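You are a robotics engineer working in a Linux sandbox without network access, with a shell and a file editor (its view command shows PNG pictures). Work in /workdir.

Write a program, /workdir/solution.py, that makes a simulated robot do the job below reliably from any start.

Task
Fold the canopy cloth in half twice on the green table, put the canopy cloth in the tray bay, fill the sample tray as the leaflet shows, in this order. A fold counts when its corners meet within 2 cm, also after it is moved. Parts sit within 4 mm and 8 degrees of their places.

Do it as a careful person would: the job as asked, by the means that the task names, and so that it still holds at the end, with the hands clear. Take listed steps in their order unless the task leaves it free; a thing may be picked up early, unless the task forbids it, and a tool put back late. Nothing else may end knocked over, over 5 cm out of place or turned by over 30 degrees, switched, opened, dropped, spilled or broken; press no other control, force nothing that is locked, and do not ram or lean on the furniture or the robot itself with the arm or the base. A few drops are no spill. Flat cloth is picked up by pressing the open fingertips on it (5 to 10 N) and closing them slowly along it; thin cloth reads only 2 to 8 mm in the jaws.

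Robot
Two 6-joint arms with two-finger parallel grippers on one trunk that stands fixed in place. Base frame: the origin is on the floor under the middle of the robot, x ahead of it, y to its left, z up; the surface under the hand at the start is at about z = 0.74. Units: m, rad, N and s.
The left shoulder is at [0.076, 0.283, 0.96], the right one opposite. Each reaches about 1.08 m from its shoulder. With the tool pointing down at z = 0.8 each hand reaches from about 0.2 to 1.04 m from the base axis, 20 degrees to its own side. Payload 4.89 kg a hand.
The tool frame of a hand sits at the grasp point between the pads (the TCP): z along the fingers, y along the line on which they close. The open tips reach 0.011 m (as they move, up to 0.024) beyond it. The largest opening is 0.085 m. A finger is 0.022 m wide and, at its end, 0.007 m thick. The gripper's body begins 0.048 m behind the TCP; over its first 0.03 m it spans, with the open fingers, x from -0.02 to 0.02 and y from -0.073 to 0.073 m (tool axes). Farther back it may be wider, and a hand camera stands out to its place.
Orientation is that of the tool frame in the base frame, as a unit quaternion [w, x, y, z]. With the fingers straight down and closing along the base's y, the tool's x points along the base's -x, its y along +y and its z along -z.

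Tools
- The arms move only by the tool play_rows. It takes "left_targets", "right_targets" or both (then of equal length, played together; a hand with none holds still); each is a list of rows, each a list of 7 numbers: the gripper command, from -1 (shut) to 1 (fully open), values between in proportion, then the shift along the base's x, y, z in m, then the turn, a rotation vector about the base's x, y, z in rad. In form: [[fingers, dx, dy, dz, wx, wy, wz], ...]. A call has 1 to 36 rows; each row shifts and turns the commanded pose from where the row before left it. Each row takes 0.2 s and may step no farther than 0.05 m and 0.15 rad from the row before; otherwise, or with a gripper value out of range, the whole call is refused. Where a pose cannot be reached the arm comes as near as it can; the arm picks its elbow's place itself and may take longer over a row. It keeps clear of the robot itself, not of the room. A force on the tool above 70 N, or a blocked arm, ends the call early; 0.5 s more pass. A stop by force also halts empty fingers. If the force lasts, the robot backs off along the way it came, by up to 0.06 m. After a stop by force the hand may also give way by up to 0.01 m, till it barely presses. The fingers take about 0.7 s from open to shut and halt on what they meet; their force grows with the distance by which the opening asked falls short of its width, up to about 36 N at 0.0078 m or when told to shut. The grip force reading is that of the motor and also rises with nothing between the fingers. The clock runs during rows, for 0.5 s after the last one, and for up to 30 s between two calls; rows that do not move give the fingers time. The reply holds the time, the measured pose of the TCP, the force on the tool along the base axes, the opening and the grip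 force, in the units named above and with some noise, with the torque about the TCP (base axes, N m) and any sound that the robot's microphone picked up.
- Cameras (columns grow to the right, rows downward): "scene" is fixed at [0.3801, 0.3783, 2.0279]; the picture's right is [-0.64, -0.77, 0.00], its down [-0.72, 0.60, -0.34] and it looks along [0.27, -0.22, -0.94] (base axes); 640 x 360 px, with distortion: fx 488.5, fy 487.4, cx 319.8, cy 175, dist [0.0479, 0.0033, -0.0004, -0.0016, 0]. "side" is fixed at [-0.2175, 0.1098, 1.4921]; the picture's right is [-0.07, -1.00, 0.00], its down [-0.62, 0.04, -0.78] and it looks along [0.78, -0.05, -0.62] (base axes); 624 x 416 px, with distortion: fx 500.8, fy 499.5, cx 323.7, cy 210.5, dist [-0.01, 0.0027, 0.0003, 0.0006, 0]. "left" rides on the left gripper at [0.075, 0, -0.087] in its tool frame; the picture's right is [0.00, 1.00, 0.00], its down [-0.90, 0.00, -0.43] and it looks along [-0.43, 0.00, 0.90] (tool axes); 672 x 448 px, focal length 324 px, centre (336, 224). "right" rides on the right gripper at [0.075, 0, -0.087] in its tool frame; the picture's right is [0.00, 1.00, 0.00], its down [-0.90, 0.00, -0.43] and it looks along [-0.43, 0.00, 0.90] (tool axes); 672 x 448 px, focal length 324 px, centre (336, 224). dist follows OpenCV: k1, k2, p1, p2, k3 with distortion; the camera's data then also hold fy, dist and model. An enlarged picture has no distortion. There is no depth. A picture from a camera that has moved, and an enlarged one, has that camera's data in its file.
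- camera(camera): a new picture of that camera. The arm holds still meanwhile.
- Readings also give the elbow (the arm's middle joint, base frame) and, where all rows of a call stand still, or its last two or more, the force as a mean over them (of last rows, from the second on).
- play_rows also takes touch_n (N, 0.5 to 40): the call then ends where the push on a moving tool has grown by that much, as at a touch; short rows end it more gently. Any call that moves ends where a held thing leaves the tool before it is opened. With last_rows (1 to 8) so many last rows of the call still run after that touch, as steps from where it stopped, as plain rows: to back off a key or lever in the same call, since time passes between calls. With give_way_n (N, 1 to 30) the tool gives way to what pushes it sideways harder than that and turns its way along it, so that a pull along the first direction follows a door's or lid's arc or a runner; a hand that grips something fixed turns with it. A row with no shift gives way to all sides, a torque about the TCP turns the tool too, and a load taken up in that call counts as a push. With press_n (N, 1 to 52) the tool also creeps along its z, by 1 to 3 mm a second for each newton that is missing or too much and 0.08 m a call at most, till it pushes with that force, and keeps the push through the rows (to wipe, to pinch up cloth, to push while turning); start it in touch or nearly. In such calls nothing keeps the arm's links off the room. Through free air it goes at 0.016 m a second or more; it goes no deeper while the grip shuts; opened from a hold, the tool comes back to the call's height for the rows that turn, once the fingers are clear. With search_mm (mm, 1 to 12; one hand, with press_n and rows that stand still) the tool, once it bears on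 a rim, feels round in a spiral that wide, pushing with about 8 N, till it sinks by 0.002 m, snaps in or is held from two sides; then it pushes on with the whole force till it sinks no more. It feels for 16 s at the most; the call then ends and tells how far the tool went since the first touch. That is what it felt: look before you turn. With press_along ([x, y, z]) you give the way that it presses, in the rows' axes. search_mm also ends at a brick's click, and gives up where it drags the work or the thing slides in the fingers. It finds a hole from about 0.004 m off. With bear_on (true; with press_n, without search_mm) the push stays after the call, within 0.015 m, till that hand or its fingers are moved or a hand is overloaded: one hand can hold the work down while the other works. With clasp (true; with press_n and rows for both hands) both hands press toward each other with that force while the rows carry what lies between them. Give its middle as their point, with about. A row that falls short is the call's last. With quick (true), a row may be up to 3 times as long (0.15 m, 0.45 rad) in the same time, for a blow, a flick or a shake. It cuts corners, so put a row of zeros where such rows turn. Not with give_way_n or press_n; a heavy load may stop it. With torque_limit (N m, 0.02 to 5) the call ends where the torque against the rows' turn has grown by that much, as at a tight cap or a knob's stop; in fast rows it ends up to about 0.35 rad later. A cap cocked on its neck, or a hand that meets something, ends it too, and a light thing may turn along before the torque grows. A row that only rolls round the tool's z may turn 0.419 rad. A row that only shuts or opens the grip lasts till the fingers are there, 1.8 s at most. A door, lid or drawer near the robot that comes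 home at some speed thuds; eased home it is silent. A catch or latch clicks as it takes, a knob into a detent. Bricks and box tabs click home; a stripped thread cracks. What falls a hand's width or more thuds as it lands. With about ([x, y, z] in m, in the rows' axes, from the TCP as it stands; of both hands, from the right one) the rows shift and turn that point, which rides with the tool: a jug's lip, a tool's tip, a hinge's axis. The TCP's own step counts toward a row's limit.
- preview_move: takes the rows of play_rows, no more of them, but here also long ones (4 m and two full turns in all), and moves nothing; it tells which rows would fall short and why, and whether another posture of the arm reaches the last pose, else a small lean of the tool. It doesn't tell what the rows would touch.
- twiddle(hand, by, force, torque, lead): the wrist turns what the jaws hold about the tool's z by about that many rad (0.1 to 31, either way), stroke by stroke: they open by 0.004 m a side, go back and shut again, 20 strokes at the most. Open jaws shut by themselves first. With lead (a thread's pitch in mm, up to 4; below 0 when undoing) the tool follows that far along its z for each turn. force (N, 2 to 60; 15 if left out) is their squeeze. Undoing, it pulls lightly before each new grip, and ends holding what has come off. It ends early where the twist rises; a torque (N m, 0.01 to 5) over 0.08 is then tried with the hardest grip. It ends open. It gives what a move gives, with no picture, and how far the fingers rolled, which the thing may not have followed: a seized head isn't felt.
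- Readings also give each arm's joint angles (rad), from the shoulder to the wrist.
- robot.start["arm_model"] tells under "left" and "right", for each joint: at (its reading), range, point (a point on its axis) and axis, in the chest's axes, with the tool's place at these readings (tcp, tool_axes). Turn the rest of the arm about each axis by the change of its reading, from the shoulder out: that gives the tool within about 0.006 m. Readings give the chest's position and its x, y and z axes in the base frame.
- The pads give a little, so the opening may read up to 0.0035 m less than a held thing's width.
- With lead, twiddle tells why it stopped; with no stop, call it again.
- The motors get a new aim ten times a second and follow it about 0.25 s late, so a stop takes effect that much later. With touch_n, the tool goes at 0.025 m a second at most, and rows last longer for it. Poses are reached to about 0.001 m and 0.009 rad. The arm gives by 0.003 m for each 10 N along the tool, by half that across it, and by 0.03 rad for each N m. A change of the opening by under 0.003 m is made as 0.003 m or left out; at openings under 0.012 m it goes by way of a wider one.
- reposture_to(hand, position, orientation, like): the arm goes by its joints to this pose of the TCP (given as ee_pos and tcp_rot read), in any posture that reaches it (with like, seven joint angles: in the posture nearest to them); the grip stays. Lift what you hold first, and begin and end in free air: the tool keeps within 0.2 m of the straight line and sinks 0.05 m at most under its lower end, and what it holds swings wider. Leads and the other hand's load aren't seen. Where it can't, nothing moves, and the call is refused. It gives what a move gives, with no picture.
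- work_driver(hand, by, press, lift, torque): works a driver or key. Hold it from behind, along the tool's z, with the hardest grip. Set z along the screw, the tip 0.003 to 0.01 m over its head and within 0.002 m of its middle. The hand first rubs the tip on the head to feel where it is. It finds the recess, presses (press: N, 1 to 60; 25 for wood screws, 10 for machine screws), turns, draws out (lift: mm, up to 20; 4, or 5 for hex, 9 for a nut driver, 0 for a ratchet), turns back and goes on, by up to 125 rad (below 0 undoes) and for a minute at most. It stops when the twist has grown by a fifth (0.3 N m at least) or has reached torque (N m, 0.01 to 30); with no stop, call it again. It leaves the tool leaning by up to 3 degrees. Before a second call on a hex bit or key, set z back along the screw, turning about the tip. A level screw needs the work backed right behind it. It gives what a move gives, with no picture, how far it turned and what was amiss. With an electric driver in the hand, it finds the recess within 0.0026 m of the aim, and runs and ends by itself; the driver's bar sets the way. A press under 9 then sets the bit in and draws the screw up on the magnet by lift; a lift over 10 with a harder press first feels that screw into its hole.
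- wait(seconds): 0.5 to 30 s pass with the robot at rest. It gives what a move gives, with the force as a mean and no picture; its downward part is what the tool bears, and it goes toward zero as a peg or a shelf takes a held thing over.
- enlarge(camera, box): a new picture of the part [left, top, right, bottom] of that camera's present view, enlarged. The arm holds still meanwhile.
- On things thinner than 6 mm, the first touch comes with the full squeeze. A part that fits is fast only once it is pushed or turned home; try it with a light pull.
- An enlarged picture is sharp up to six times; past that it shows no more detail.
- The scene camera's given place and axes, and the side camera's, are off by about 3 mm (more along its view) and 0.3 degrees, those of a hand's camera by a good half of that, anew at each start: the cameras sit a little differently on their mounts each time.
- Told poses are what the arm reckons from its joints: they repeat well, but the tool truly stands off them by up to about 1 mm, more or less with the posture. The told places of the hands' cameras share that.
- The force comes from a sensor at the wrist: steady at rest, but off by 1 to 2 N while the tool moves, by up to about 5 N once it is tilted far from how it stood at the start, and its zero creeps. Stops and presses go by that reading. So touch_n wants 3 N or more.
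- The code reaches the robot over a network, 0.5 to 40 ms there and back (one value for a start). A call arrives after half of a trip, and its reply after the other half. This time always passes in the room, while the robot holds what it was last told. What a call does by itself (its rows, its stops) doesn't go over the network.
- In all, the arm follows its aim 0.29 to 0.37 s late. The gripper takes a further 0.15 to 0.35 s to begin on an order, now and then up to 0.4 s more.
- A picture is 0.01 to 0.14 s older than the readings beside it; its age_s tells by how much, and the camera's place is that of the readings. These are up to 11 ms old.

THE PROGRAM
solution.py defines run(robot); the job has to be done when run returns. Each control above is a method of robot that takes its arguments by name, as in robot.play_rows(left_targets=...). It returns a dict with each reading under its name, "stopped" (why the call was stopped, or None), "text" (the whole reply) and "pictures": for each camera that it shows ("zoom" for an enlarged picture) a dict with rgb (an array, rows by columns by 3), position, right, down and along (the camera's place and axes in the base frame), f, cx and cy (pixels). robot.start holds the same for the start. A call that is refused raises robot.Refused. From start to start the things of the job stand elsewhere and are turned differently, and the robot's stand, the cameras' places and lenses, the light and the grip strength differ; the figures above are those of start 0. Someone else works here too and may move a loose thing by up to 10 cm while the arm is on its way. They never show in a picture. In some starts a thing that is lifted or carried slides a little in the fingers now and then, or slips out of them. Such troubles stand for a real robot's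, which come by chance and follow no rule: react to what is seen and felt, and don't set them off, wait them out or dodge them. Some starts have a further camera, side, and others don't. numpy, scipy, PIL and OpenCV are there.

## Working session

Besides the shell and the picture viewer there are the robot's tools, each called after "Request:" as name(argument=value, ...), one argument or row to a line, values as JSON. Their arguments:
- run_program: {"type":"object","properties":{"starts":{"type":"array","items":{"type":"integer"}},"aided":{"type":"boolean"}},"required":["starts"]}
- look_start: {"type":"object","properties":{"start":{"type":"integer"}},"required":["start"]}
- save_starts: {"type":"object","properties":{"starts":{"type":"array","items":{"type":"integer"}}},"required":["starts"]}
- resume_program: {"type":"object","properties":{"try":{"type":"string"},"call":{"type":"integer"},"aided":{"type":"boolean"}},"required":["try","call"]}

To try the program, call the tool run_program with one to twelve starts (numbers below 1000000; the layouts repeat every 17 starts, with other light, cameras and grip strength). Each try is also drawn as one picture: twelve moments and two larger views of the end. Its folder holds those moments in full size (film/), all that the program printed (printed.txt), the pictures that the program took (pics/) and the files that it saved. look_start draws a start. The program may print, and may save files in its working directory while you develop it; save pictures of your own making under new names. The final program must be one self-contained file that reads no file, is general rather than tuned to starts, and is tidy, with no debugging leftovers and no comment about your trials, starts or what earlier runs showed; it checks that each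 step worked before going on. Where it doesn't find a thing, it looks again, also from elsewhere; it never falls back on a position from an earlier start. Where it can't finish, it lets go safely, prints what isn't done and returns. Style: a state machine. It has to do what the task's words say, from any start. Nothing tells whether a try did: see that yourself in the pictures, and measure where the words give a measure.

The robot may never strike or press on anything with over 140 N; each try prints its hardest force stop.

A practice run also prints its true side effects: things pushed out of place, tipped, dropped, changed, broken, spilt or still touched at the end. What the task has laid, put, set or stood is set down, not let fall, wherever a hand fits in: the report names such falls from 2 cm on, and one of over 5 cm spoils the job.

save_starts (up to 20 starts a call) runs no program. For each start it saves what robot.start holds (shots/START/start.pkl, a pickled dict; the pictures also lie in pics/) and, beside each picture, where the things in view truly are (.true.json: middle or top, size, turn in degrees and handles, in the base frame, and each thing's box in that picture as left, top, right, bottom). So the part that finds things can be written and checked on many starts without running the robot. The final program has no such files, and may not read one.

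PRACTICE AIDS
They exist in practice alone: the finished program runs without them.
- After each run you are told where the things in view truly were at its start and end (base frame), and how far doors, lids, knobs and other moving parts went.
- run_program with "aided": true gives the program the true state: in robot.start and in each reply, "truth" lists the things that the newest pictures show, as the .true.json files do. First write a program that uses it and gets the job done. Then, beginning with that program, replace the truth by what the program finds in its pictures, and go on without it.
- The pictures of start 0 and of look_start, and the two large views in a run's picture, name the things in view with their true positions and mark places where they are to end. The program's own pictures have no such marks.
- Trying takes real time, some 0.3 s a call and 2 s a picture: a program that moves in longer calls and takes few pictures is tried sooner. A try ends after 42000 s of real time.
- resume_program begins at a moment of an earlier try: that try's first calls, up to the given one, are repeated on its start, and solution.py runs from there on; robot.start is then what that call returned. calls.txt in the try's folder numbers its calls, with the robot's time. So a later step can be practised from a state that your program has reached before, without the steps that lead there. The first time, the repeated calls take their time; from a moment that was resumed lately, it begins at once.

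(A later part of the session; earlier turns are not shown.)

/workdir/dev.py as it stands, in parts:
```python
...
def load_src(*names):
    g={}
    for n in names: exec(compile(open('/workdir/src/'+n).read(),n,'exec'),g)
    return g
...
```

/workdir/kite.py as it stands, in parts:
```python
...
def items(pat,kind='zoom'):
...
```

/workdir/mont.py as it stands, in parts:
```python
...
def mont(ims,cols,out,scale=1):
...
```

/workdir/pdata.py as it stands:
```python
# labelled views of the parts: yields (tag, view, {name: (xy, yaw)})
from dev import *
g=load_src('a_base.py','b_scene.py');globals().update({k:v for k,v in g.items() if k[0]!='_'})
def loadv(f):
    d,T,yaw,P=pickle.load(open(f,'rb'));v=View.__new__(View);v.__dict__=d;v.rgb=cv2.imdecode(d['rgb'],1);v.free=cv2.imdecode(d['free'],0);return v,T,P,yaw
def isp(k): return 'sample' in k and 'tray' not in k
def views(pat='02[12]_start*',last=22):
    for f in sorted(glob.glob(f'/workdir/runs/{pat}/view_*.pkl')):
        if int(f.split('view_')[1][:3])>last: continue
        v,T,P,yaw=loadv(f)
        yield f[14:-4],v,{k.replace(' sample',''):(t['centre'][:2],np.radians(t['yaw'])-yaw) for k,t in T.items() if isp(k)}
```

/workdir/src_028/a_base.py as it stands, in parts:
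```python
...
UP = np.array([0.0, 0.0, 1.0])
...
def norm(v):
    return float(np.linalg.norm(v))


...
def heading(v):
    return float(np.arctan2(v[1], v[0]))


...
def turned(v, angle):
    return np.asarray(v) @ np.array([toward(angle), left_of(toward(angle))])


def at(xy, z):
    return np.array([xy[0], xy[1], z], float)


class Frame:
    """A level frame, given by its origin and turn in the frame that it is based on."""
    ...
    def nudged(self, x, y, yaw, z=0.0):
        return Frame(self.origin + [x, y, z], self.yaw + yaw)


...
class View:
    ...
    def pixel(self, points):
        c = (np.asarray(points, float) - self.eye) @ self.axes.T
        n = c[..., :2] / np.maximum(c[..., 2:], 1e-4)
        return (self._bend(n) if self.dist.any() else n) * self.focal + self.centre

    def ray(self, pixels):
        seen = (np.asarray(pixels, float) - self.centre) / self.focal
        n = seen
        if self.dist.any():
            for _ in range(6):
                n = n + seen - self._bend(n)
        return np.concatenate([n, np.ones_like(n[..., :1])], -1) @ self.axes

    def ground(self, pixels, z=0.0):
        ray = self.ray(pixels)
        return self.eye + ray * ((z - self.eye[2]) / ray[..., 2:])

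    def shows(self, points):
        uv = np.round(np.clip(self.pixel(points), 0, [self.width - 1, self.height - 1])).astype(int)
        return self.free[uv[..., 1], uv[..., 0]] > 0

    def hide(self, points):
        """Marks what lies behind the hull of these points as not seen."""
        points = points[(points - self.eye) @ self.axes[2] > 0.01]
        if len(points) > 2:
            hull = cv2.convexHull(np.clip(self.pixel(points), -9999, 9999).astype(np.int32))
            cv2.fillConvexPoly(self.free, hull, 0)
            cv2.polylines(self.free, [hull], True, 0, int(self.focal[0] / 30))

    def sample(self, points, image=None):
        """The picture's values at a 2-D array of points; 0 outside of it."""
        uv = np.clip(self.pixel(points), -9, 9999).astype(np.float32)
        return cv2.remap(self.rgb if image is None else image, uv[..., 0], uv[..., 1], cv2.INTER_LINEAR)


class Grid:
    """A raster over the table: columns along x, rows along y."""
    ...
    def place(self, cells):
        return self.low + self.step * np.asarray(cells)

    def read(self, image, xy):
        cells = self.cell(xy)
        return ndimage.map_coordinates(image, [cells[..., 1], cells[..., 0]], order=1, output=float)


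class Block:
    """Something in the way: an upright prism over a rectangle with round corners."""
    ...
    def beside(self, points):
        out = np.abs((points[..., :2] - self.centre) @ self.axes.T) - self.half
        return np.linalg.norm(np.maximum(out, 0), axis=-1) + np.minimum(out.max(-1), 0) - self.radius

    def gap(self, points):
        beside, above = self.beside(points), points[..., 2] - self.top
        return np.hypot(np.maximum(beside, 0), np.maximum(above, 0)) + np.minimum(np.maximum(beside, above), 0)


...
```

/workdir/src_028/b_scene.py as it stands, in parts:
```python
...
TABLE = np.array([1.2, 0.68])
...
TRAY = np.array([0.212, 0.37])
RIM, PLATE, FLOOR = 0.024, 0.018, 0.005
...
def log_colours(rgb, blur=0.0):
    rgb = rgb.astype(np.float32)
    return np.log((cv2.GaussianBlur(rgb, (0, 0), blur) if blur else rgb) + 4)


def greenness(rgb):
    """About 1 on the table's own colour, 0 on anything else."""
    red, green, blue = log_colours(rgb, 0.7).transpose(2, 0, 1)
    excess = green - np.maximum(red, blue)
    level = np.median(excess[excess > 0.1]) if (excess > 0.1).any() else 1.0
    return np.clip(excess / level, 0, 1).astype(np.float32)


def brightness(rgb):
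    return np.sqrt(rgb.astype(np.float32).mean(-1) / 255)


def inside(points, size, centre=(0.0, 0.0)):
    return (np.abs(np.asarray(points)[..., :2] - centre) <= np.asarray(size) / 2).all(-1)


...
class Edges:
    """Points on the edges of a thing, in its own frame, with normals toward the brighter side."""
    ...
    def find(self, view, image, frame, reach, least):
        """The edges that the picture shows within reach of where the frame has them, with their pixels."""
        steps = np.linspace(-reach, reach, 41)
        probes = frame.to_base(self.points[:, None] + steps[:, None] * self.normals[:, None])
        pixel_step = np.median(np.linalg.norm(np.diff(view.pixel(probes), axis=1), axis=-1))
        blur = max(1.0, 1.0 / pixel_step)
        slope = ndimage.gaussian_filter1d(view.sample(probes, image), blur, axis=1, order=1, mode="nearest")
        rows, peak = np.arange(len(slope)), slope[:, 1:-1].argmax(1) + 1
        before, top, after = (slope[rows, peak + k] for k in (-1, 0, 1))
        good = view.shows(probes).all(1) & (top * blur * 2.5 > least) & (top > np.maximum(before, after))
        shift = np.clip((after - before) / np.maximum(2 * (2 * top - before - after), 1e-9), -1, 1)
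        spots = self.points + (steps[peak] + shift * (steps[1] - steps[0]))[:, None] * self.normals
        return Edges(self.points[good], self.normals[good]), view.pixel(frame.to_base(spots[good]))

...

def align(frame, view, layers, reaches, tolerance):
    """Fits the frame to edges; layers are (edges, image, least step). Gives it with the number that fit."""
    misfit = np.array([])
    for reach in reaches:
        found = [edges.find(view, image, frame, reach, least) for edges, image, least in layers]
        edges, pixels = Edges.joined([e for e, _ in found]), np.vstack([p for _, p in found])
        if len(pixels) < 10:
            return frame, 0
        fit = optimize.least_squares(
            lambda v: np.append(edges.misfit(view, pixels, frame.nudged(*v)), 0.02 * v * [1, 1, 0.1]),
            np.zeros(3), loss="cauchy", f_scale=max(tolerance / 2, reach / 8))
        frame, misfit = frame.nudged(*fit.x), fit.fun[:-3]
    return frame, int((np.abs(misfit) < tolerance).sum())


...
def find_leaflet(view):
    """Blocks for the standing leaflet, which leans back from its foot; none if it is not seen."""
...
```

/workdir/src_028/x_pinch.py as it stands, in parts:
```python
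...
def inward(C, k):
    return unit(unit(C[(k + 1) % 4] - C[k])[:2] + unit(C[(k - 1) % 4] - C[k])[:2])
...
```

View /workdir/tmp/a.png

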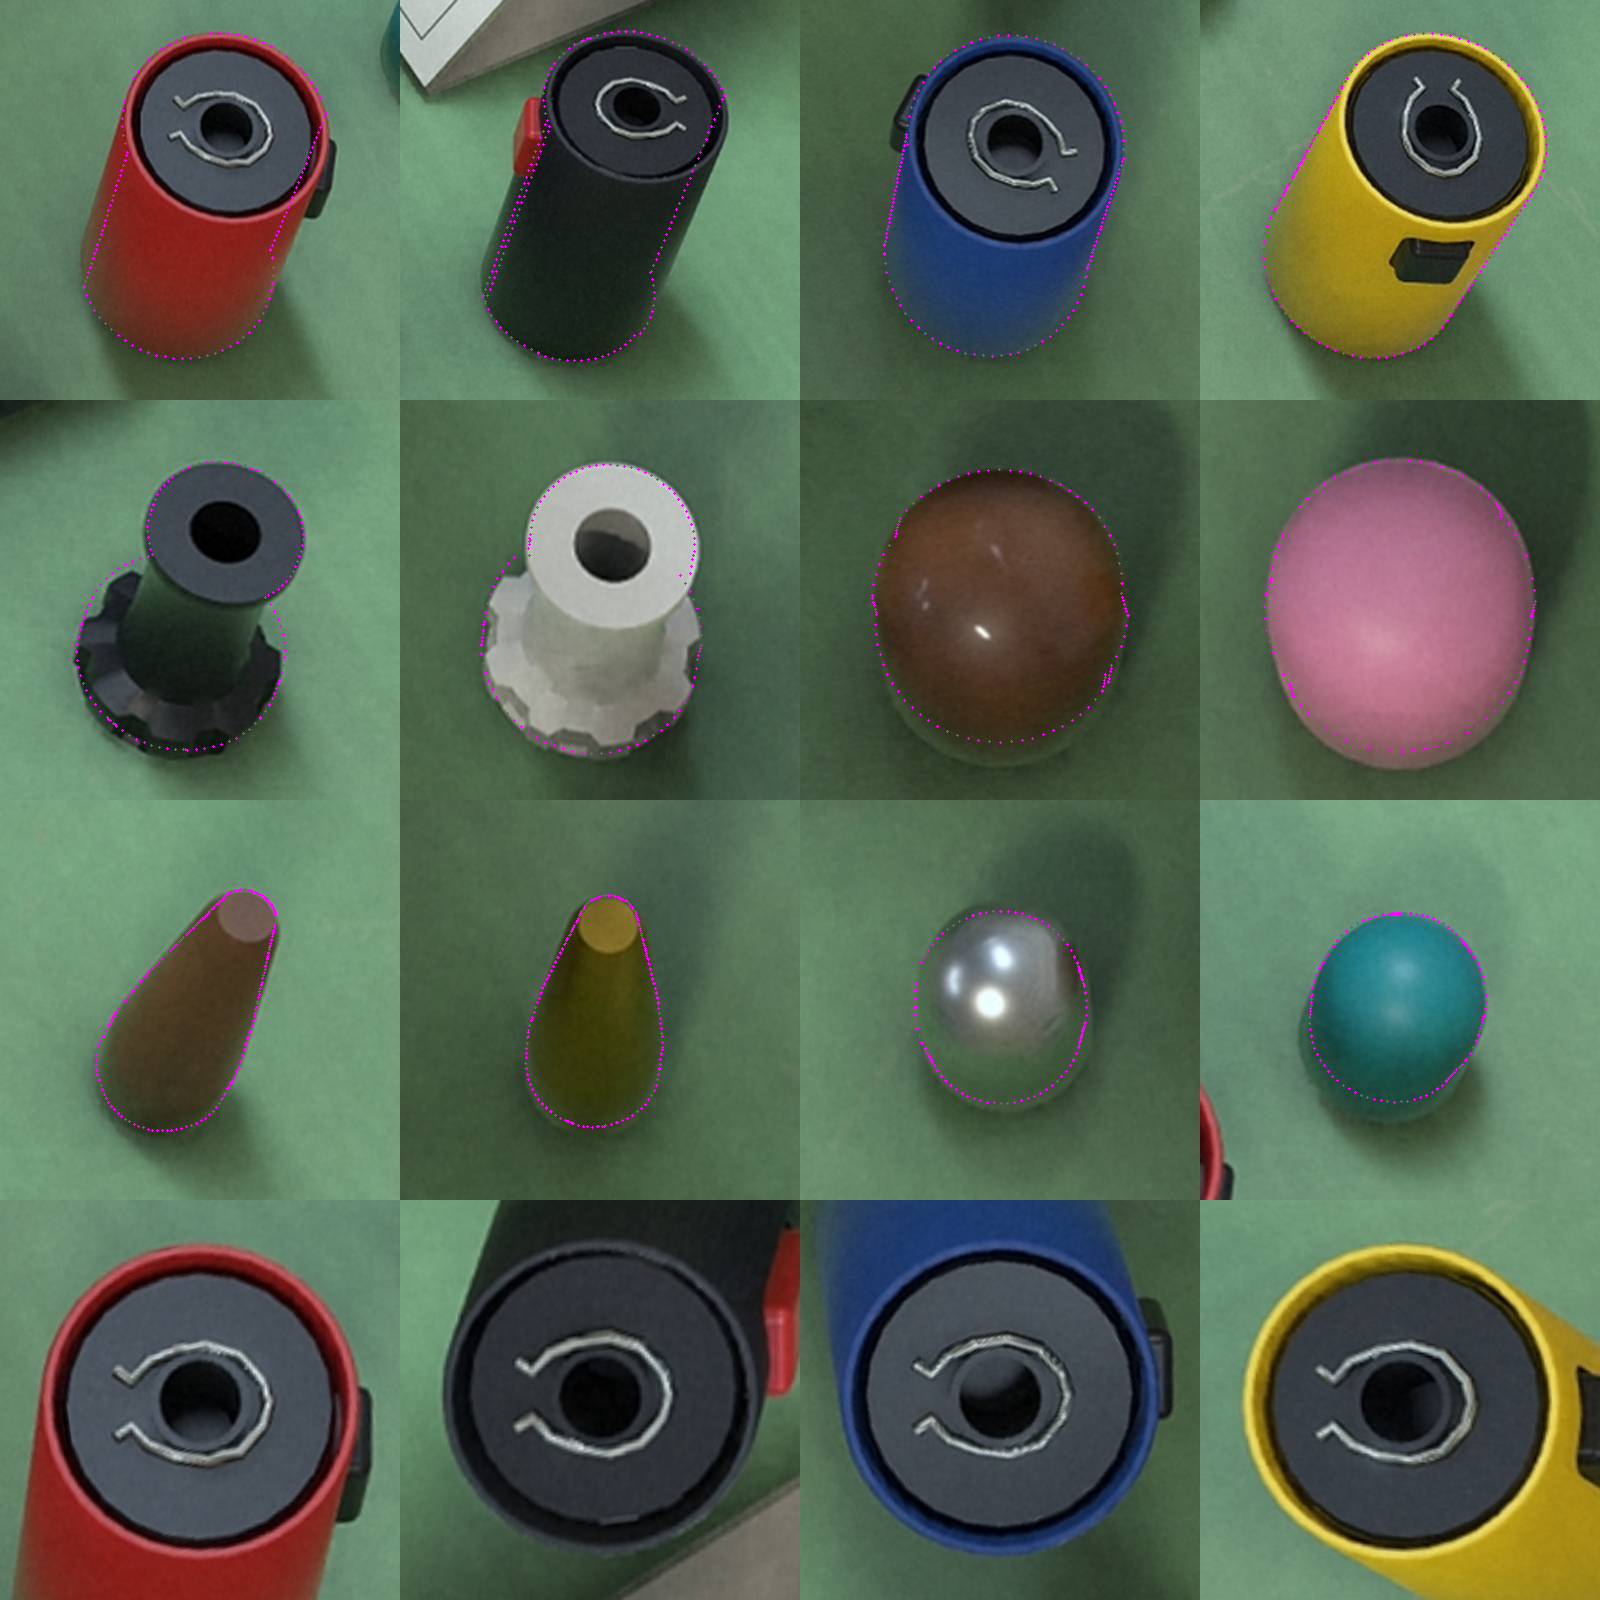

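```bash
cd /workdir; python3 - <<'E'
s=open('src/b_scene.py').read()
s=s.replace('''        slope = ndimage.gaussian_filter1d(view.sample(probes, image), blur, axis=1, order=1, mode="nearest")
''','''        slope = ndimage.gaussian_filter1d(view.sample(probes, image), blur, axis=1, order=1, mode="nearest")
        if image.ndim == 3:
            slope = np.linalg.norm(slope, axis=-1)
''')
s=s.replace("def align(frame, view, layers, reaches, tolerance):","def align(frame, view, layers, reaches, tolerance, turning=True):")
s=s.replace("frame.nudged(*v)), 0.02 * v * [1, 1, 0.1]),","frame.nudged(*v * free)), 0.02 * v * [1, 1, 0.1]),")
s=s.replace("    misfit = np.array([])\n","    misfit, free = np.array([]), np.array([1, 1, turning])\n").replace("frame.nudged(*fit.x), fit.fun[:-3]","frame.nudged(*fit.x * free), fit.fun[:-3]")
open('src/b_scene.py','w').write(s)
s=open('src/a_base.py').read()
s=s.replace('''    def gap(self, points):''','''    def points(self):
        corners = self.centre + (self.half + self.radius) * [[1, 1], [1, -1], [-1, -1], [-1, 1]] @ self.axes
        return np.array([at(xy, z) for xy in corners for z in (0.0, self.top)])

    def gap(self, points):''')
s=s.replace('''    def hide(self, points):''','''    def without(self, things):
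        """The same picture, in which these things count as not seen."""
        view = copy.copy(self)
        view.free = self.free.copy()
        for thing in things:
            view.hide(thing.points())
        return view

    def box(self, points):
        """The part of the picture to enlarge for these points."""
        uv = self.pixel(points)
        size = np.array([self.width, self.height])
        half = size / 2 * np.clip((np.ptp(uv, axis=0) / size).max(), 1 / 6, 1)
        centre = np.clip((uv.min(0) + uv.max(0)) / 2, half, size - half)
        return [*(centre - half), *(centre + half)]

    def hide(self, points):''')
open('src/a_base.py','w').write(s)
E
cat > src/e_parts.py <<'E'


# ---------------------------------------------------------------- seeing the parts

class Kind:
    """A sort of part: its radius at each height (mm), how far down the fingertips go, and its symmetry."""

    def __init__(self, profile, hold, period=None):
        z, r = np.array(profile).T / 1000
        self.z = np.union1d(z, np.linspace(0, z[-1], 20))
        self.r = np.interp(self.z, z, r)
        self.height, self.radius, self.hold, self.period = z[-1], r.max(), hold, period
        self.width = 2 * self.r[self.z >= hold].max()


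KINDS = {
    "handle": Kind([(0, 19), (2, 20), (60, 20), (78, 19.4)], 0.055, 2 * np.pi),
    "runner": Kind([(0, 14), (2, 15), (7, 15), (12, 10), (14, 9), (41, 9), (42, 11.2), (45, 11.2)], 0.028, np.pi / 4),
    "knob": Kind([(0, 15), (3, 16.3), (13, 17.7), (18, 18), (25, 17), (31, 13.7), (36, 7.5), (38, 1)], 0.0135),
    "ferrule": Kind([(0, 9), (2, 9.5), (10, 9.5), (25, 8), (55, 4.3)], 0.016),
    "finial": Kind([(0, 11.5), (2, 12), (17, 12), (22, 10.8), (26, 8.3), (29, 4.3), (30, 1)], 0.011),
}

# Bounds of log(red / green), log(blue / green) and log(brightness), each less that of the table.
COLOURS = {
    "red": [(0.9, 3.0), (-0.4, 0.5), (-3.0, 0.2)],
    "black": [(-0.1, 0.35), (-0.1, 0.5), (-4.0, -0.8)],
    "blue": [(-1.0, 0.1), (0.55, 2.0), (-2.0, 0.3)],
    "yellow": [(0.25, 0.7), (-3.0, -0.6), (-1.2, 0.5)],
    "white": [(0.1, 0.4), (0.05, 0.42), (-0.6, 2.0)],
    "brown": [(0.35, 0.8), (-0.4, 0.28), (-1.6, 0.2)],
    "pink": [(0.5, 0.95), (0.33, 0.8), (-0.6, 1.0)],
    "gold": [(0.1, 0.7), (-3.0, -0.5), (-1.8, 0.3)],
    "silver": [(0.1, 0.4), (0.05, 0.45), (-0.7, 2.0)],
    "teal": [(-1.5, -0.2), (0.1, 0.55), (-1.2, 0.4)],
}

# The leaflet's steps: each part with its socket. The handles' buttons face the tray's label.
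LEAFLET = [("red", "handle", 0), ("black", "handle", 1), ("blue", "handle", 2), ("yellow", "handle", 3),
           ("black", "runner", 4), ("white", "runner", 7), ("brown", "knob", 5), ("pink", "knob", 6),
           ("brown", "ferrule", 8), ("gold", "ferrule", 11), ("silver", "finial", 9), ("teal", "finial", 10)]
BUTTON_HEADING = -np.pi / 2

# Half of the wire clip on a handle's top, whose closed end points to the button.
CLIP = np.array([(8.5, 0), (7.5, 4), (4.5, 6.5), (1, 7.3), (-3.5, 6.5), (-6.5, 4.7), (-8.3, 3), (-10.3, 4.5)]) / 1000


class Tints:
    """A view's colours beside that of the table."""

    def __init__(self, view):
        self.view, self.green = view, greenness(view.rgb)
        colours = log_colours(view.rgb, 0.7)
        table = colours[self.green > 0.7]
        red, green, blue = (colours - (np.median(table, 0) if len(table) else 0)).transpose(2, 0, 1)
        self.values = np.stack([red - green, blue - green, (red + green + blue) / 3], -1)

    def match(self, colour):
        low, high = np.array(COLOURS[colour]).T
        return ((self.values > low) & (self.values < high)).all(-1).astype(np.float32)


class Part:
    """One of the samples: where its foot stands, if that is known, and how it is turned."""

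    def __init__(self, colour, kind, socket):
        self.name, self.colour, self.kind, self.socket = f"{colour} {kind}", colour, KINDS[kind], socket
        self.foot = None
        self.turn = None
        self.seated = False

    def block(self):
        return Block(self.foot, (0.0, 0.0), self.foot[2] + self.kind.height, radius=self.kind.radius)

    def points(self, margin=0.0):
        return self.foot + np.vstack([Edges.ring((0, 0), r + margin, z, 12).points for z, r in zip(self.kind.z, self.kind.r)])

    def evidence(self, sights, grid, level=0.0):
        """For each cell, how much these Tints look as if the part stood there: 1 at best, under 0 for bare table."""
        kind, total, weight = self.kind, 0.0, 0.0
        for tints in sights:
            match = tints.match(self.colour)
            for z in np.linspace(0.3, 0.9, 4) * kind.height:
                points = grid.points(level + z)
                seen = tints.view.shows(points).astype(np.float32)
                hits, green = (seen * tints.view.sample(points, image) for image in (match, tints.green))
                near = 0.45 * np.interp(z, kind.z, kind.r) / grid.step
                wide = int(5 * (kind.radius + kind.height / 4) / grid.step)
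                total += cv2.GaussianBlur(hits - 0.7 * green, (0, 0), near) - cv2.blur(hits, (wide, wide))
                weight += cv2.GaussianBlur(seen, (0, 0), near)
        return total / np.maximum(weight, 4.0)

    def find(self, sights, grid, blocks=(), level=0.0):
        """Puts the part where the evidence for it is best; False if there is too little."""
        score = self.evidence(sights, grid, level)
        points = grid.points()
        score[~inside(points, TABLE)] = -1
        for block in blocks:
            score[block.beside(points) < 0] = -1
        _, top, _, cell = cv2.minMaxLoc(score)
        self.foot = at(grid.place(cell), level) if top > 0.15 else None
        return self.foot is not None

    def outline(self, eye):
        """Its outline from there, with normals that point inward."""
        kind, eye = self.kind, eye - self.foot
        scale = eye[2] / (eye[2] - kind.z)
        centres, radii = eye[:2] * (1 - scale[:, None]), kind.r * scale
        normals = Edges.ring((0, 0), 1.0, 0.0, 72).normals
        rims = centres[:, None] + radii[:, None, None] * normals[:, :2]
        level, angle = np.nonzero((np.linalg.norm(rims[:, :, None] - centres, axis=-1) - radii).min(-1) > -2e-5)
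        return Edges(kind.r[level, None] * normals[angle] + kind.z[level, None] * UP, -normals[angle])

    def fit(self, view):
        """Refines its place, and finds its turn, from a close picture; False if its outline is not there."""
        edges, frame = self.outline(view.eye), Frame(self.foot, 0.0)
        frame, count = align(frame, view, [(edges, log_colours(view.rgb), 0.1)], (0.004, 0.002, 0.001), 0.0006, False)
        if count < 0.4 * len(edges.points):
            return False
        self.foot = frame.origin
        if self.kind is KINDS["handle"]:
            self.turn = self._clip_turn(view)
        elif self.kind is KINDS["runner"]:
            self.turn = self._notch_turn(view)
        return True

    def _clip_turn(self, view):
        half = np.vstack([np.linspace(a, b, 4) for a, b in zip(CLIP, CLIP[1:])])
        wire, turns = np.vstack([half, half * [1, -1]]), np.radians(np.arange(0, 360, 1.5))
        grid = Grid([-0.014] * 2, [0.014] * 2, 0.0002)
        top = cv2.GaussianBlur(view.sample(self.foot + grid.points(self.kind.height - 0.001), brightness(view.rgb)), (0, 0), 1.5)
        shifts = Grid([-0.0012] * 2, [0.0012] * 2, 0.0003).points()[..., :2].reshape(-1, 1, 2)
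        return max(turns, key=lambda turn: grid.read(top, shifts + turned(wire, turn)).mean(1).max())

    def _notch_turn(self, view):
        ring = Edges.ring(self.foot, 0.0138, self.foot[2] + 0.005, 192)
        angles = np.arctan2(ring.normals[:, 1], ring.normals[:, 0])
        facing = np.clip(np.cos(angles - heading(view.eye - self.foot)) + 0.5, 0, 1)
        shade = view.sample(ring.points[None], log_colours(view.rgb, 1.0))[0].mean(-1)
        shade = (shade - ndimage.uniform_filter1d(shade, 24, mode="wrap")) * facing
        return float(np.angle(shade @ np.exp(8j * angles))) / 8


def find_parts(parts, views, blocks):
    """Finds the loose parts, the biggest first; what a found one covers counts no more for the others."""
    sights = [Tints(view.without(blocks + [part for part in parts if part.seated])) for view in views]
    grid = Grid(-TABLE / 2, TABLE / 2, 0.003)
    for part in sorted(parts, key=lambda part: -np.trapz(part.kind.r, part.kind.z)):
        if not part.seated and part.find(sights, grid, blocks):
            part.turn = None
            for tints in sights:
                tints.view.hide(part.points(-0.003))


def strange_area(view, things, centre, reach):
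    """How much of the table around centre is covered by something other than these things."""
    grid = Grid(centre[:2] - reach, centre[:2] + reach, 0.002)
    points = grid.points()
    covered = view.without(things).shows(points) & (view.sample(points, greenness(view.rgb)) < 0.3)
    return ndimage.binary_opening(covered & inside(points, TABLE - 0.03), iterations=2).sum() * grid.step ** 2
E
sed -i 's/-np.trapz(part.kind.r, part.kind.z)/-part.kind.r.mean() * part.kind.height/' src/e_parts.py
cat > t15.py <<'E'
from pdata import *
import time
g=load_src('a_base.py','b_scene.py','e_parts.py');globals().update({k:v for k,v in g.items() if k[0]!='_'})
R={}
for tag,v,T in views('02[12]_start*',14):
    v.__class__=View;R.setdefault(tag.split('/')[0],[[],{}]);R[tag.split('/')[0]][0].append(v);R[tag.split('/')[0]][1].update(T)
for r,(V,T) in R.items():
    V=[V[1],V[2],V[6]];P=[Part(*p) for p in LEAFLET];t=time.time()
    B=[Block((.225,-.118),TRAY+.01,RIM)]+list(find_leaflet(V[0]).values());find_parts(P,V,B)
    print(r,round(time.time()-t,1),*[('%d'%(norm(p.foot[:2]-T[p.name][0])*1000) if p.foot is not None else '-')+'(%d)'%sum(v.shows(at(T[p.name][0],.02)) for v in V) if p.name in T else '?' for p in P])
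E
python3 t15.py
```

```text
Traceback (most recent call last):
  File "/workdir/t15.py", line 8, in <module>
    V=[V[1],V[2],V[6]];P=[Part(*p) for p in LEAFLET];t=time.time()
                 ~^^^
IndexError: list index out of range
```

```bash
cd /workdir; ls runs/022_start7/view_0[012]*; sed -i "s/'02\[12\]_start\*',14/'02[12]_start*',22/; s/V=\[V\[1\],V\[2\],V\[6\]\]/V=[V[-9],V[-8],V[-4]]/" t15.py; python3 t15.py
```

```text
runs/022_start7/view_003_left.pkl
runs/022_start7/view_004_left.pkl
runs/022_start7/view_006_left.pkl
runs/022_start7/view_008_left.pkl
runs/022_start7/view_010_left.pkl
runs/022_start7/view_012_left.pkl
runs/022_start7/view_015_right.pkl
runs/022_start7/view_017_right.pkl
runs/022_start7/view_019_right.pkl
runs/022_start7/view_021_right.pkl
runs/022_start7/view_024_left.pkl
021_start17 2.7 15(2) 300(3) 15(3) 16(3) 120(1) 10(3) 3(1) 2(3) 2(3) 15(1) 579(3) 1(3)
021_start18 2.7 21(2) 322(3) 16(2) 19(3) 56(1) 660(3) 0(3) 0(3) 4(3) 5(3) 461(3) 2(3)
021_start19 2.5 17(3) 5(3) 18(3) 17(2) 4(3) 402(2) 0(3) 2(3) 1(2) 7(3) 444(3) 2(3)
021_start22 2.6 18(3) 4(3) 14(3) 34(0) 0(2) 461(2) 2(2) 0(3) 693(2) 4(3) 214(3) 0(3)
021_start23 2.7 14(3) 11(3) 19(3) 16(3) 4(3) 7(2) 2(3) 9(3) 1(1) 9(3) 148(3) 2(2)
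021_start28 2.7 17(3) 5(3) 17(3) 16(3) 12(3) 610(2) 0(3) 4(3) 6(2) 8(2) 512(3) 2(2)
022_start0 2.7 20(2) 5(3) 16(3) 20(3) 658(1) 13(3) 3(1) 4(3) 3(3) 7(1) 405(3) 5(3)
022_start1 2.7 12(2) 324(3) 10(2) 13(3) 326(1) 194(3) 4(3) 2(3) 3(3) 2(2) 188(3) 2(3)
022_start10 2.5 14(3) 3(2) 15(3) 12(3) 7(3) 318(2) 1(2) 1(2) 2(3) 5(3) 275(2) 2(2)
022_start14 2.5 14(3) 11(3) 367(3) 14(2) 11(3) 567(3) 3(3) 3(3) 3(2) 2(1) 273(2) 3(2)
022_start16 2.6 18(2) 96(2) 15(3) 15(3) 12(2) 9(2) 1(3) 2(2) 4(3) 7(3) 267(2) 2(3)
022_start2 2.5 17(3) 6(3) 20(3) 16(2) 4(3) 400(2) 2(3) 2(3) 3(2) 8(3) 293(3) 0(3)
022_start3 2.6 14(2) 7(3) 13(3) 17(3) 8(1) 8(3) 3(3) 6(1) 4(3) 8(2) 157(3) 2(1)
022_start4 2.5 19(3) 9(2) 14(2) 18(2) 4(3) 506(3) 2(3) 3(3) 8(3) 7(3) 138(3) 3(2)
022_start5 2.6 15(3) 6(3) 13(3) 31(1) 8(2) 499(1) 4(2) 1(3) 692(2) 4(3) 419(3) 1(3)
022_start6 2.5 12(3) 12(3) 17(3) 16(3) 5(3) 995(2) 0(3) 7(3) 10(2) 2(3) 148(3) 0(3)
022_start7 2.5 15(3) 215(3) 14(2) 14(2) 150(3) 8(2) 2(1) 2(2) 6(3) 4(3) 644(3) 2(3)
022_start8 2.7 11(3) 8(3) 454(3) 13(3) 9(3) 968(2) 3(3) 2(3) 1(1) 0(3) 234(2) 0(3)
```

```bash
cd /workdir; python3 - <<'E'
s=open('src/e_parts.py').read()
a=s.index("    def evidence(self");b=s.index("    def outline(self")
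s=s[:a]+'''    def colour_score(self, sights, grid, level):
        """For each cell, how much of the part's colour these Tints show over it: 1 at best, under 0 for bare table."""
        kind, total, weight = self.kind, 0.0, 0.0
        for tints in sights:
            match = tints.match(self.colour)
            for z in np.linspace(0.3, 0.9, 4) * kind.height:
                points = grid.points(level + z)
                seen = tints.view.shows(points).astype(np.float32)
                hits, green = (seen * tints.view.sample(points, image) for image in (match, tints.green))
                near = 0.45 * np.interp(z, kind.z, kind.r) / grid.step
                total += cv2.GaussianBlur(hits - 0.7 * green, (0, 0), near)
                weight += cv2.GaussianBlur(seen, (0, 0), near)
        return total / np.maximum(weight, 4.0)

    def shape_score(self, sights, foot):
        """The place near foot at which it stands out best from the green table, and how well."""
        shifts = Grid([-0.021] * 2, [0.021] * 2, 0.0015).points().reshape(-1, 1, 3)
        total = 0.0
        for points_of, sign in ((lambda e: e.points * [0.7, 0.7, 1], -1), (lambda e: e.points - 0.003 * e.normals, 1)):
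            green, weight = 0.0, 0.0
            for tints in sights:
                points = foot + shifts + points_of(self.outline(tints.view.eye - foot))[::2]
                seen = tints.view.shows(points)
                green += (seen * (tints.view.sample(points, tints.green) - 0.5)).mean(1)
                weight += seen.mean(1)
            total += sign * green / np.maximum(weight, 0.7)
        total -= 2 * np.linalg.norm(shifts[:, 0], axis=1)
        return float(total.max()), foot + shifts[total.argmax(), 0]

    def find(self, sights, grid, blocks=()):
        """Puts the part where its colour and shape show best on the table; False if they show nowhere."""
        score, points = self.colour_score(sights, grid, 0.0), grid.points()
        for block in blocks:
            score[block.beside(points) < 0] = 0
        best, self.foot = 0.6, None
        for _ in range(4):
            _, top, _, cell = cv2.minMaxLoc(score)
            if top < 0.1:
                break
            shape, foot = self.shape_score(sights, at(grid.place(cell), 0))
            if shape > 0.3 and shape + top > best:
                best, self.foot = shape + top, foot
            score[np.linalg.norm(points[..., :2] - grid.place(cell), axis=-1) < 0.03] = 0
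        return self.foot is not None

'''+s[b:]
s=s.replace('''        """Its outline from there, with normals that point inward."""
        kind, eye = self.kind, eye - self.foot
''','''        """Its outline for an eye at that place from its foot, with normals that point inward."""
        kind = self.kind
''').replace("self.outline(view.eye), Frame","self.outline(view.eye - self.foot), Frame")
s=s.replace('''    """A view's colours beside that of the table."""

    def __init__(self, view):
        self.view, self.green = view, greenness(view.rgb)
''','''    """A view's colours beside that of the table; known things and what is off the table count as not seen."""

    def __init__(self, view, things=()):
        self.view, self.green = view.without(things), greenness(view.rgb)
        pixels = np.stack(np.meshgrid(np.arange(view.width), np.arange(view.height)), -1)
        self.view.free &= inside(view.ground(pixels), TABLE - 0.008) & (view.ray(pixels)[..., 2] < 0) | (self.green > 0.7)
''')
s=s.replace("Tints(view.without(blocks + [part for part in parts if part.seated]))","Tints(view, blocks + [part for part in parts if part.seated])")
a=s.index("def strange_area")
s=s[:a]+'''def strange_area(view, things, centre, reach):
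    """How much of the table around centre is covered by something other than these things."""
    tints, grid = Tints(view, things), Grid(centre[:2] - reach, centre[:2] + reach, 0.002)
    points = grid.points()
    covered = tints.view.shows(points) & (view.sample(points, tints.green) < 0.3) & inside(points, TABLE - 0.03)
    return ndimage.binary_opening(covered, iterations=2).sum() * grid.step ** 2
'''
open('src/e_parts.py','w').write(s)
E
python3 t15.py
```

```text
021_start17 3.8 4(2) 1(3) -(3) 5(3) 2(1) 0(3) -(1) 5(3) -(3) 5(1) 1(3) 0(3)
021_start18 4.0 7(2) 25(3) 435(2) 3(3) 1(1) 454(3) -(3) 6(3) -(3) 1(3) 189(3) 3(3)
021_start19 3.8 1(3) 2(3) 540(3) 3(2) 2(3) 0(2) -(3) 6(3) -(2) 0(3) 318(3) 2(3)
021_start22 3.8 6(3) 197(3) -(3) 84(0) 0(2) 1(2) -(2) 6(3) -(2) 2(3) 1(3) -(3)
021_start23 4.0 4(3) -(3) 3(3) 1(3) 137(3) 1(2) -(3) 7(3) -(1) 1(3) 2(3) 4(2)
021_start28 3.5 0(3) 149(3) 694(3) -(3) 0(3) 2(2) -(3) 7(3) -(2) 2(2) 1(3) 0(2)
022_start0 3.7 4(2) 142(3) -(3) 5(3) 4(1) 3(3) 1204(1) 7(3) -(3) 3(1) 1(3) 1(3)
022_start1 3.8 3(2) 50(3) 434(2) 3(3) 2(1) 365(3) -(3) 3(3) -(3) 3(2) 375(3) 0(3)
022_start10 3.6 1(3) 20(2) -(3) 4(3) 1(3) 1(2) -(2) 3(2) -(3) 2(3) 4(2) 1(2)
022_start14 3.5 2(3) 99(3) 364(3) 1(2) 5(3) 3(3) -(3) 1(3) -(2) 5(1) 2(2) 3(2)
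022_start16 3.6 6(2) 26(2) 0(3) 3(3) 3(2) -(2) -(3) 5(2) -(3) 0(3) -(2) 2(3)
022_start2 3.5 3(3) 3(3) -(3) 2(2) 2(3) 0(2) -(3) 5(3) -(2) 2(3) 1(3) 0(3)
022_start3 3.5 4(2) 2(3) -(3) 2(3) 5(1) 3(3) -(3) 2(1) -(3) 3(2) 2(3) 3(1)
022_start4 3.4 5(3) 3(2) -(2) 1(2) 2(3) 4(3) -(3) 4(3) -(3) 3(3) -(3) 4(2)
022_start5 3.6 3(3) 43(3) 2(3) 79(1) 2(2) 4(1) -(2) 1(3) -(2) 2(3) 2(3) 3(3)
022_start6 3.8 2(3) -(3) 2(3) 0(3) 138(3) 1(2) -(3) 8(3) -(2) 2(3) 1(3) 0(3)
022_start7 4.0 2(3) -(3) -(2) 2(2) -(3) -(2) -(1) 3(2) -(3) 1(3) -(3) 0(3)
022_start8 4.0 1(3) 105(3) -(3) 3(3) 2(3) 2(2) 1087(3) 1(3) -(1) 4(3) 380(2) 4(3)
```

```bash
cd /workdir; cat > t16.py <<'E'
from pdata import *
g=load_src('a_base.py','b_scene.py','e_parts.py');globals().update({k:v for k,v in g.items() if k[0]!='_'})
V=[];T={}
for tag,v,t in views('021_start17',22): v.__class__=View;V.append(v);T.update(t)
V=[V[-9],V[-8],V[-4]];B=[Block((.225,-.118),TRAY+.01,RIM)]+list(find_leaflet(V[0]).values());S=[Tints(v,B) for v in V]
G=Grid(-TABLE/2,TABLE/2,.003)
for p in [Part(*p) for p in LEAFLET]:
    sc=p.colour_score(S,G,0);xy=T[p.name][0];print(p.name,G.read(sc,xy[None]),sc.max(),p.shape_score(S,at(xy,0)),xy)
mont([np.where(s.view.free[...,None]>0,s.view.rgb,s.view.rgb//3)[...,::-1] for s in S],3,'tmp/a.png',.8)
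E
python3 t16.py
```

```text
red handle [0.736] 0.8776035 (0.5360494093038811, array([0.398, 0.084, 0.   ])) [0.401 0.087]
black handle [0.6] 0.627765 (0.514062661888551, array([ 0.513, -0.063,  0.   ])) [ 0.511 -0.063]
blue handle [0.559] 0.9183586 (0.7885503727903542, array([ 0.489, -0.201,  0.   ])) [ 0.486 -0.201]
yellow handle [0.65] 0.8470628 (0.5768576385974884, array([ 0.432, -0.071,  0.   ])) [ 0.432 -0.068]
black runner [0.612] 0.92016053 (0.6403916906137006, array([ 0.461, -0.303,  0.   ])) [ 0.46  -0.301]
white runner [0.915] 0.99404716 (0.524279461423556, array([ 0.407, -0.202,  0.   ])) [ 0.406 -0.202]
brown knob [0.927] 1.0 (0.6679130573316491, array([ 0.553, -0.3  ,  0.   ])) [ 0.55  -0.298]
pink knob [0.947] 0.95047647 (0.5530599500584454, array([0.384, 0.008, 0.   ])) [0.385 0.013]
brown ferrule [0.886] 1.0 (0.5312129239707278, array([ 0.417, -0.253,  0.   ])) [ 0.416 -0.252]
gold ferrule [0.323] 0.9999867 (0.5744170828922991, array([0.433, 0.222, 0.   ])) [0.428 0.217]
silver finial [0.735] 0.98914504 (0.6247174919117576, array([ 0.426, -0.148,  0.   ])) [ 0.424 -0.15 ]
teal finial [0.784] 0.79169625 (0.4351200224161148, array([0.495, 0.12 , 0.   ])) [0.493 0.12 ]
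```

View /workdir/tmp/a.png

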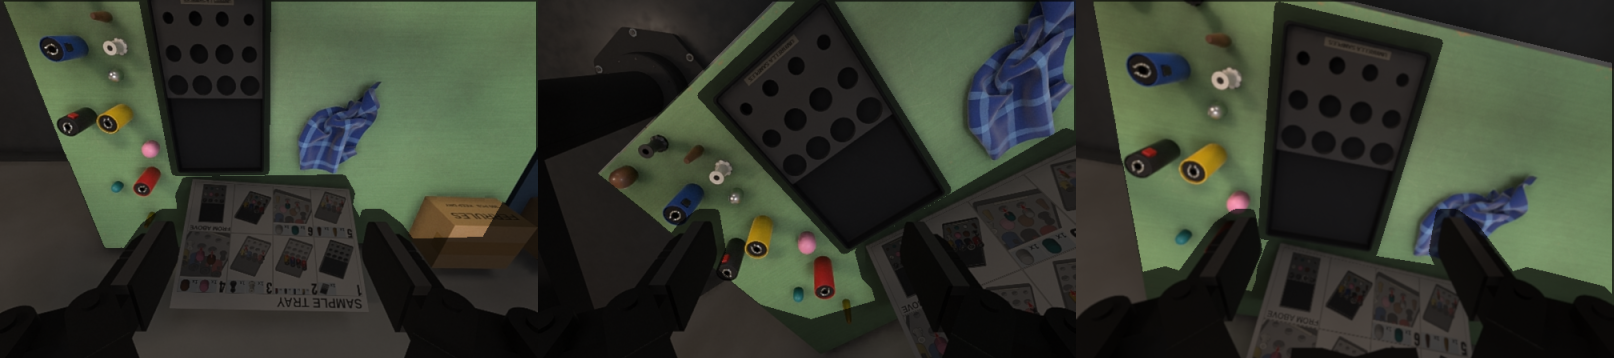

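```bash
cd /workdir; python3 - <<'E'
s=open('src/e_parts.py').read()
s=s.replace('''                total += cv2.GaussianBlur(hits - 0.7 * green, (0, 0), near)
''','''                wide = int(6 * (kind.radius + kind.height / 4) / grid.step)
                total += cv2.GaussianBlur(hits - 0.7 * green, (0, 0), near) - 2 * cv2.blur(hits, (wide, wide))
''')
s=s.replace("key=lambda part: -part.kind.r.mean() * part.kind.height)","key=lambda part: (-part.kind.r.mean() * part.kind.height, part.colour == \"black\"))")
open('src/e_parts.py','w').write(s)
E
python3 t15.py
```

```text
021_start17 4.5 4(2) 1(3) 3(3) 5(3) 2(1) 0(3) 4(1) 5(3) 1(3) 5(1) 1(3) 0(3)
021_start18 4.8 6(2) 29(3) 2(2) 3(3) 1(1) 1(3) 1(3) 6(3) 0(3) 1(3) 5(3) 3(3)
021_start19 4.8 1(3) 4(3) 0(3) 3(2) 2(3) 0(2) 3(3) 6(3) 3(2) 3(3) 456(3) 2(3)
021_start22 4.5 6(3) -(3) 1(3) 84(0) 0(2) 1(2) 2(2) 6(3) -(2) 2(3) 1(3) -(3)
021_start23 4.5 4(3) -(3) 3(3) 1(3) 2(3) 1(2) 3(3) 7(3) 1(1) 1(3) 2(3) 4(2)
021_start28 4.5 0(3) -(3) 1(3) 1(3) 0(3) 2(2) 3(3) 7(3) 2(2) 2(2) 1(3) 0(2)
022_start0 4.6 4(2) 4(3) 3(3) 5(3) 4(1) 3(3) 5(1) 7(3) 2(3) 3(1) 1(3) 1(3)
022_start1 5.5 3(2) -(3) 5(2) 3(3) 2(1) 2(3) 5(3) 3(3) 3(3) 3(2) 6(3) 0(3)
022_start10 4.4 1(3) -(2) 2(3) 4(3) 1(3) 1(2) 4(2) 3(2) 0(3) 2(3) 4(2) 1(2)
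022_start14 4.3 2(3) 4(3) 4(3) 1(2) 5(3) 3(3) 5(3) 1(3) 5(2) 5(1) 2(2) 3(2)
022_start16 4.8 6(2) 20(2) 0(3) 3(3) 3(2) 0(2) 1(3) 5(2) 1(3) 0(3) 2(2) 2(3)
022_start2 4.6 3(3) 3(3) 3(3) 2(2) 2(3) 0(2) 3(3) 5(3) 3(2) 4(3) 1(3) 0(3)
022_start3 5.0 4(2) 2(3) 1(3) 3(3) 5(1) 3(3) 4(3) 2(1) 1(3) 3(2) 2(3) 3(1)
022_start4 4.5 5(3) 3(2) 2(2) 1(2) 2(3) 4(3) 4(3) 4(3) 3(3) 3(3) -(3) 4(2)
022_start5 4.5 3(3) 7(3) 2(3) 79(1) 2(2) 4(1) 4(2) 1(3) -(2) 2(3) 2(3) 3(3)
022_start6 4.8 2(3) -(3) 2(3) 0(3) 3(3) 1(2) 2(3) 8(3) 1(2) 2(3) 1(3) 0(3)
022_start7 5.0 2(3) 3(3) 1(2) 2(2) 2(3) 1(2) 1(1) 3(2) 1(3) 1(3) 566(3) 0(3)
022_start8 5.1 1(3) 3(3) 5(3) 3(3) 2(3) 2(2) 5(3) 1(3) 4(1) 4(3) 308(2) 4(3)
```

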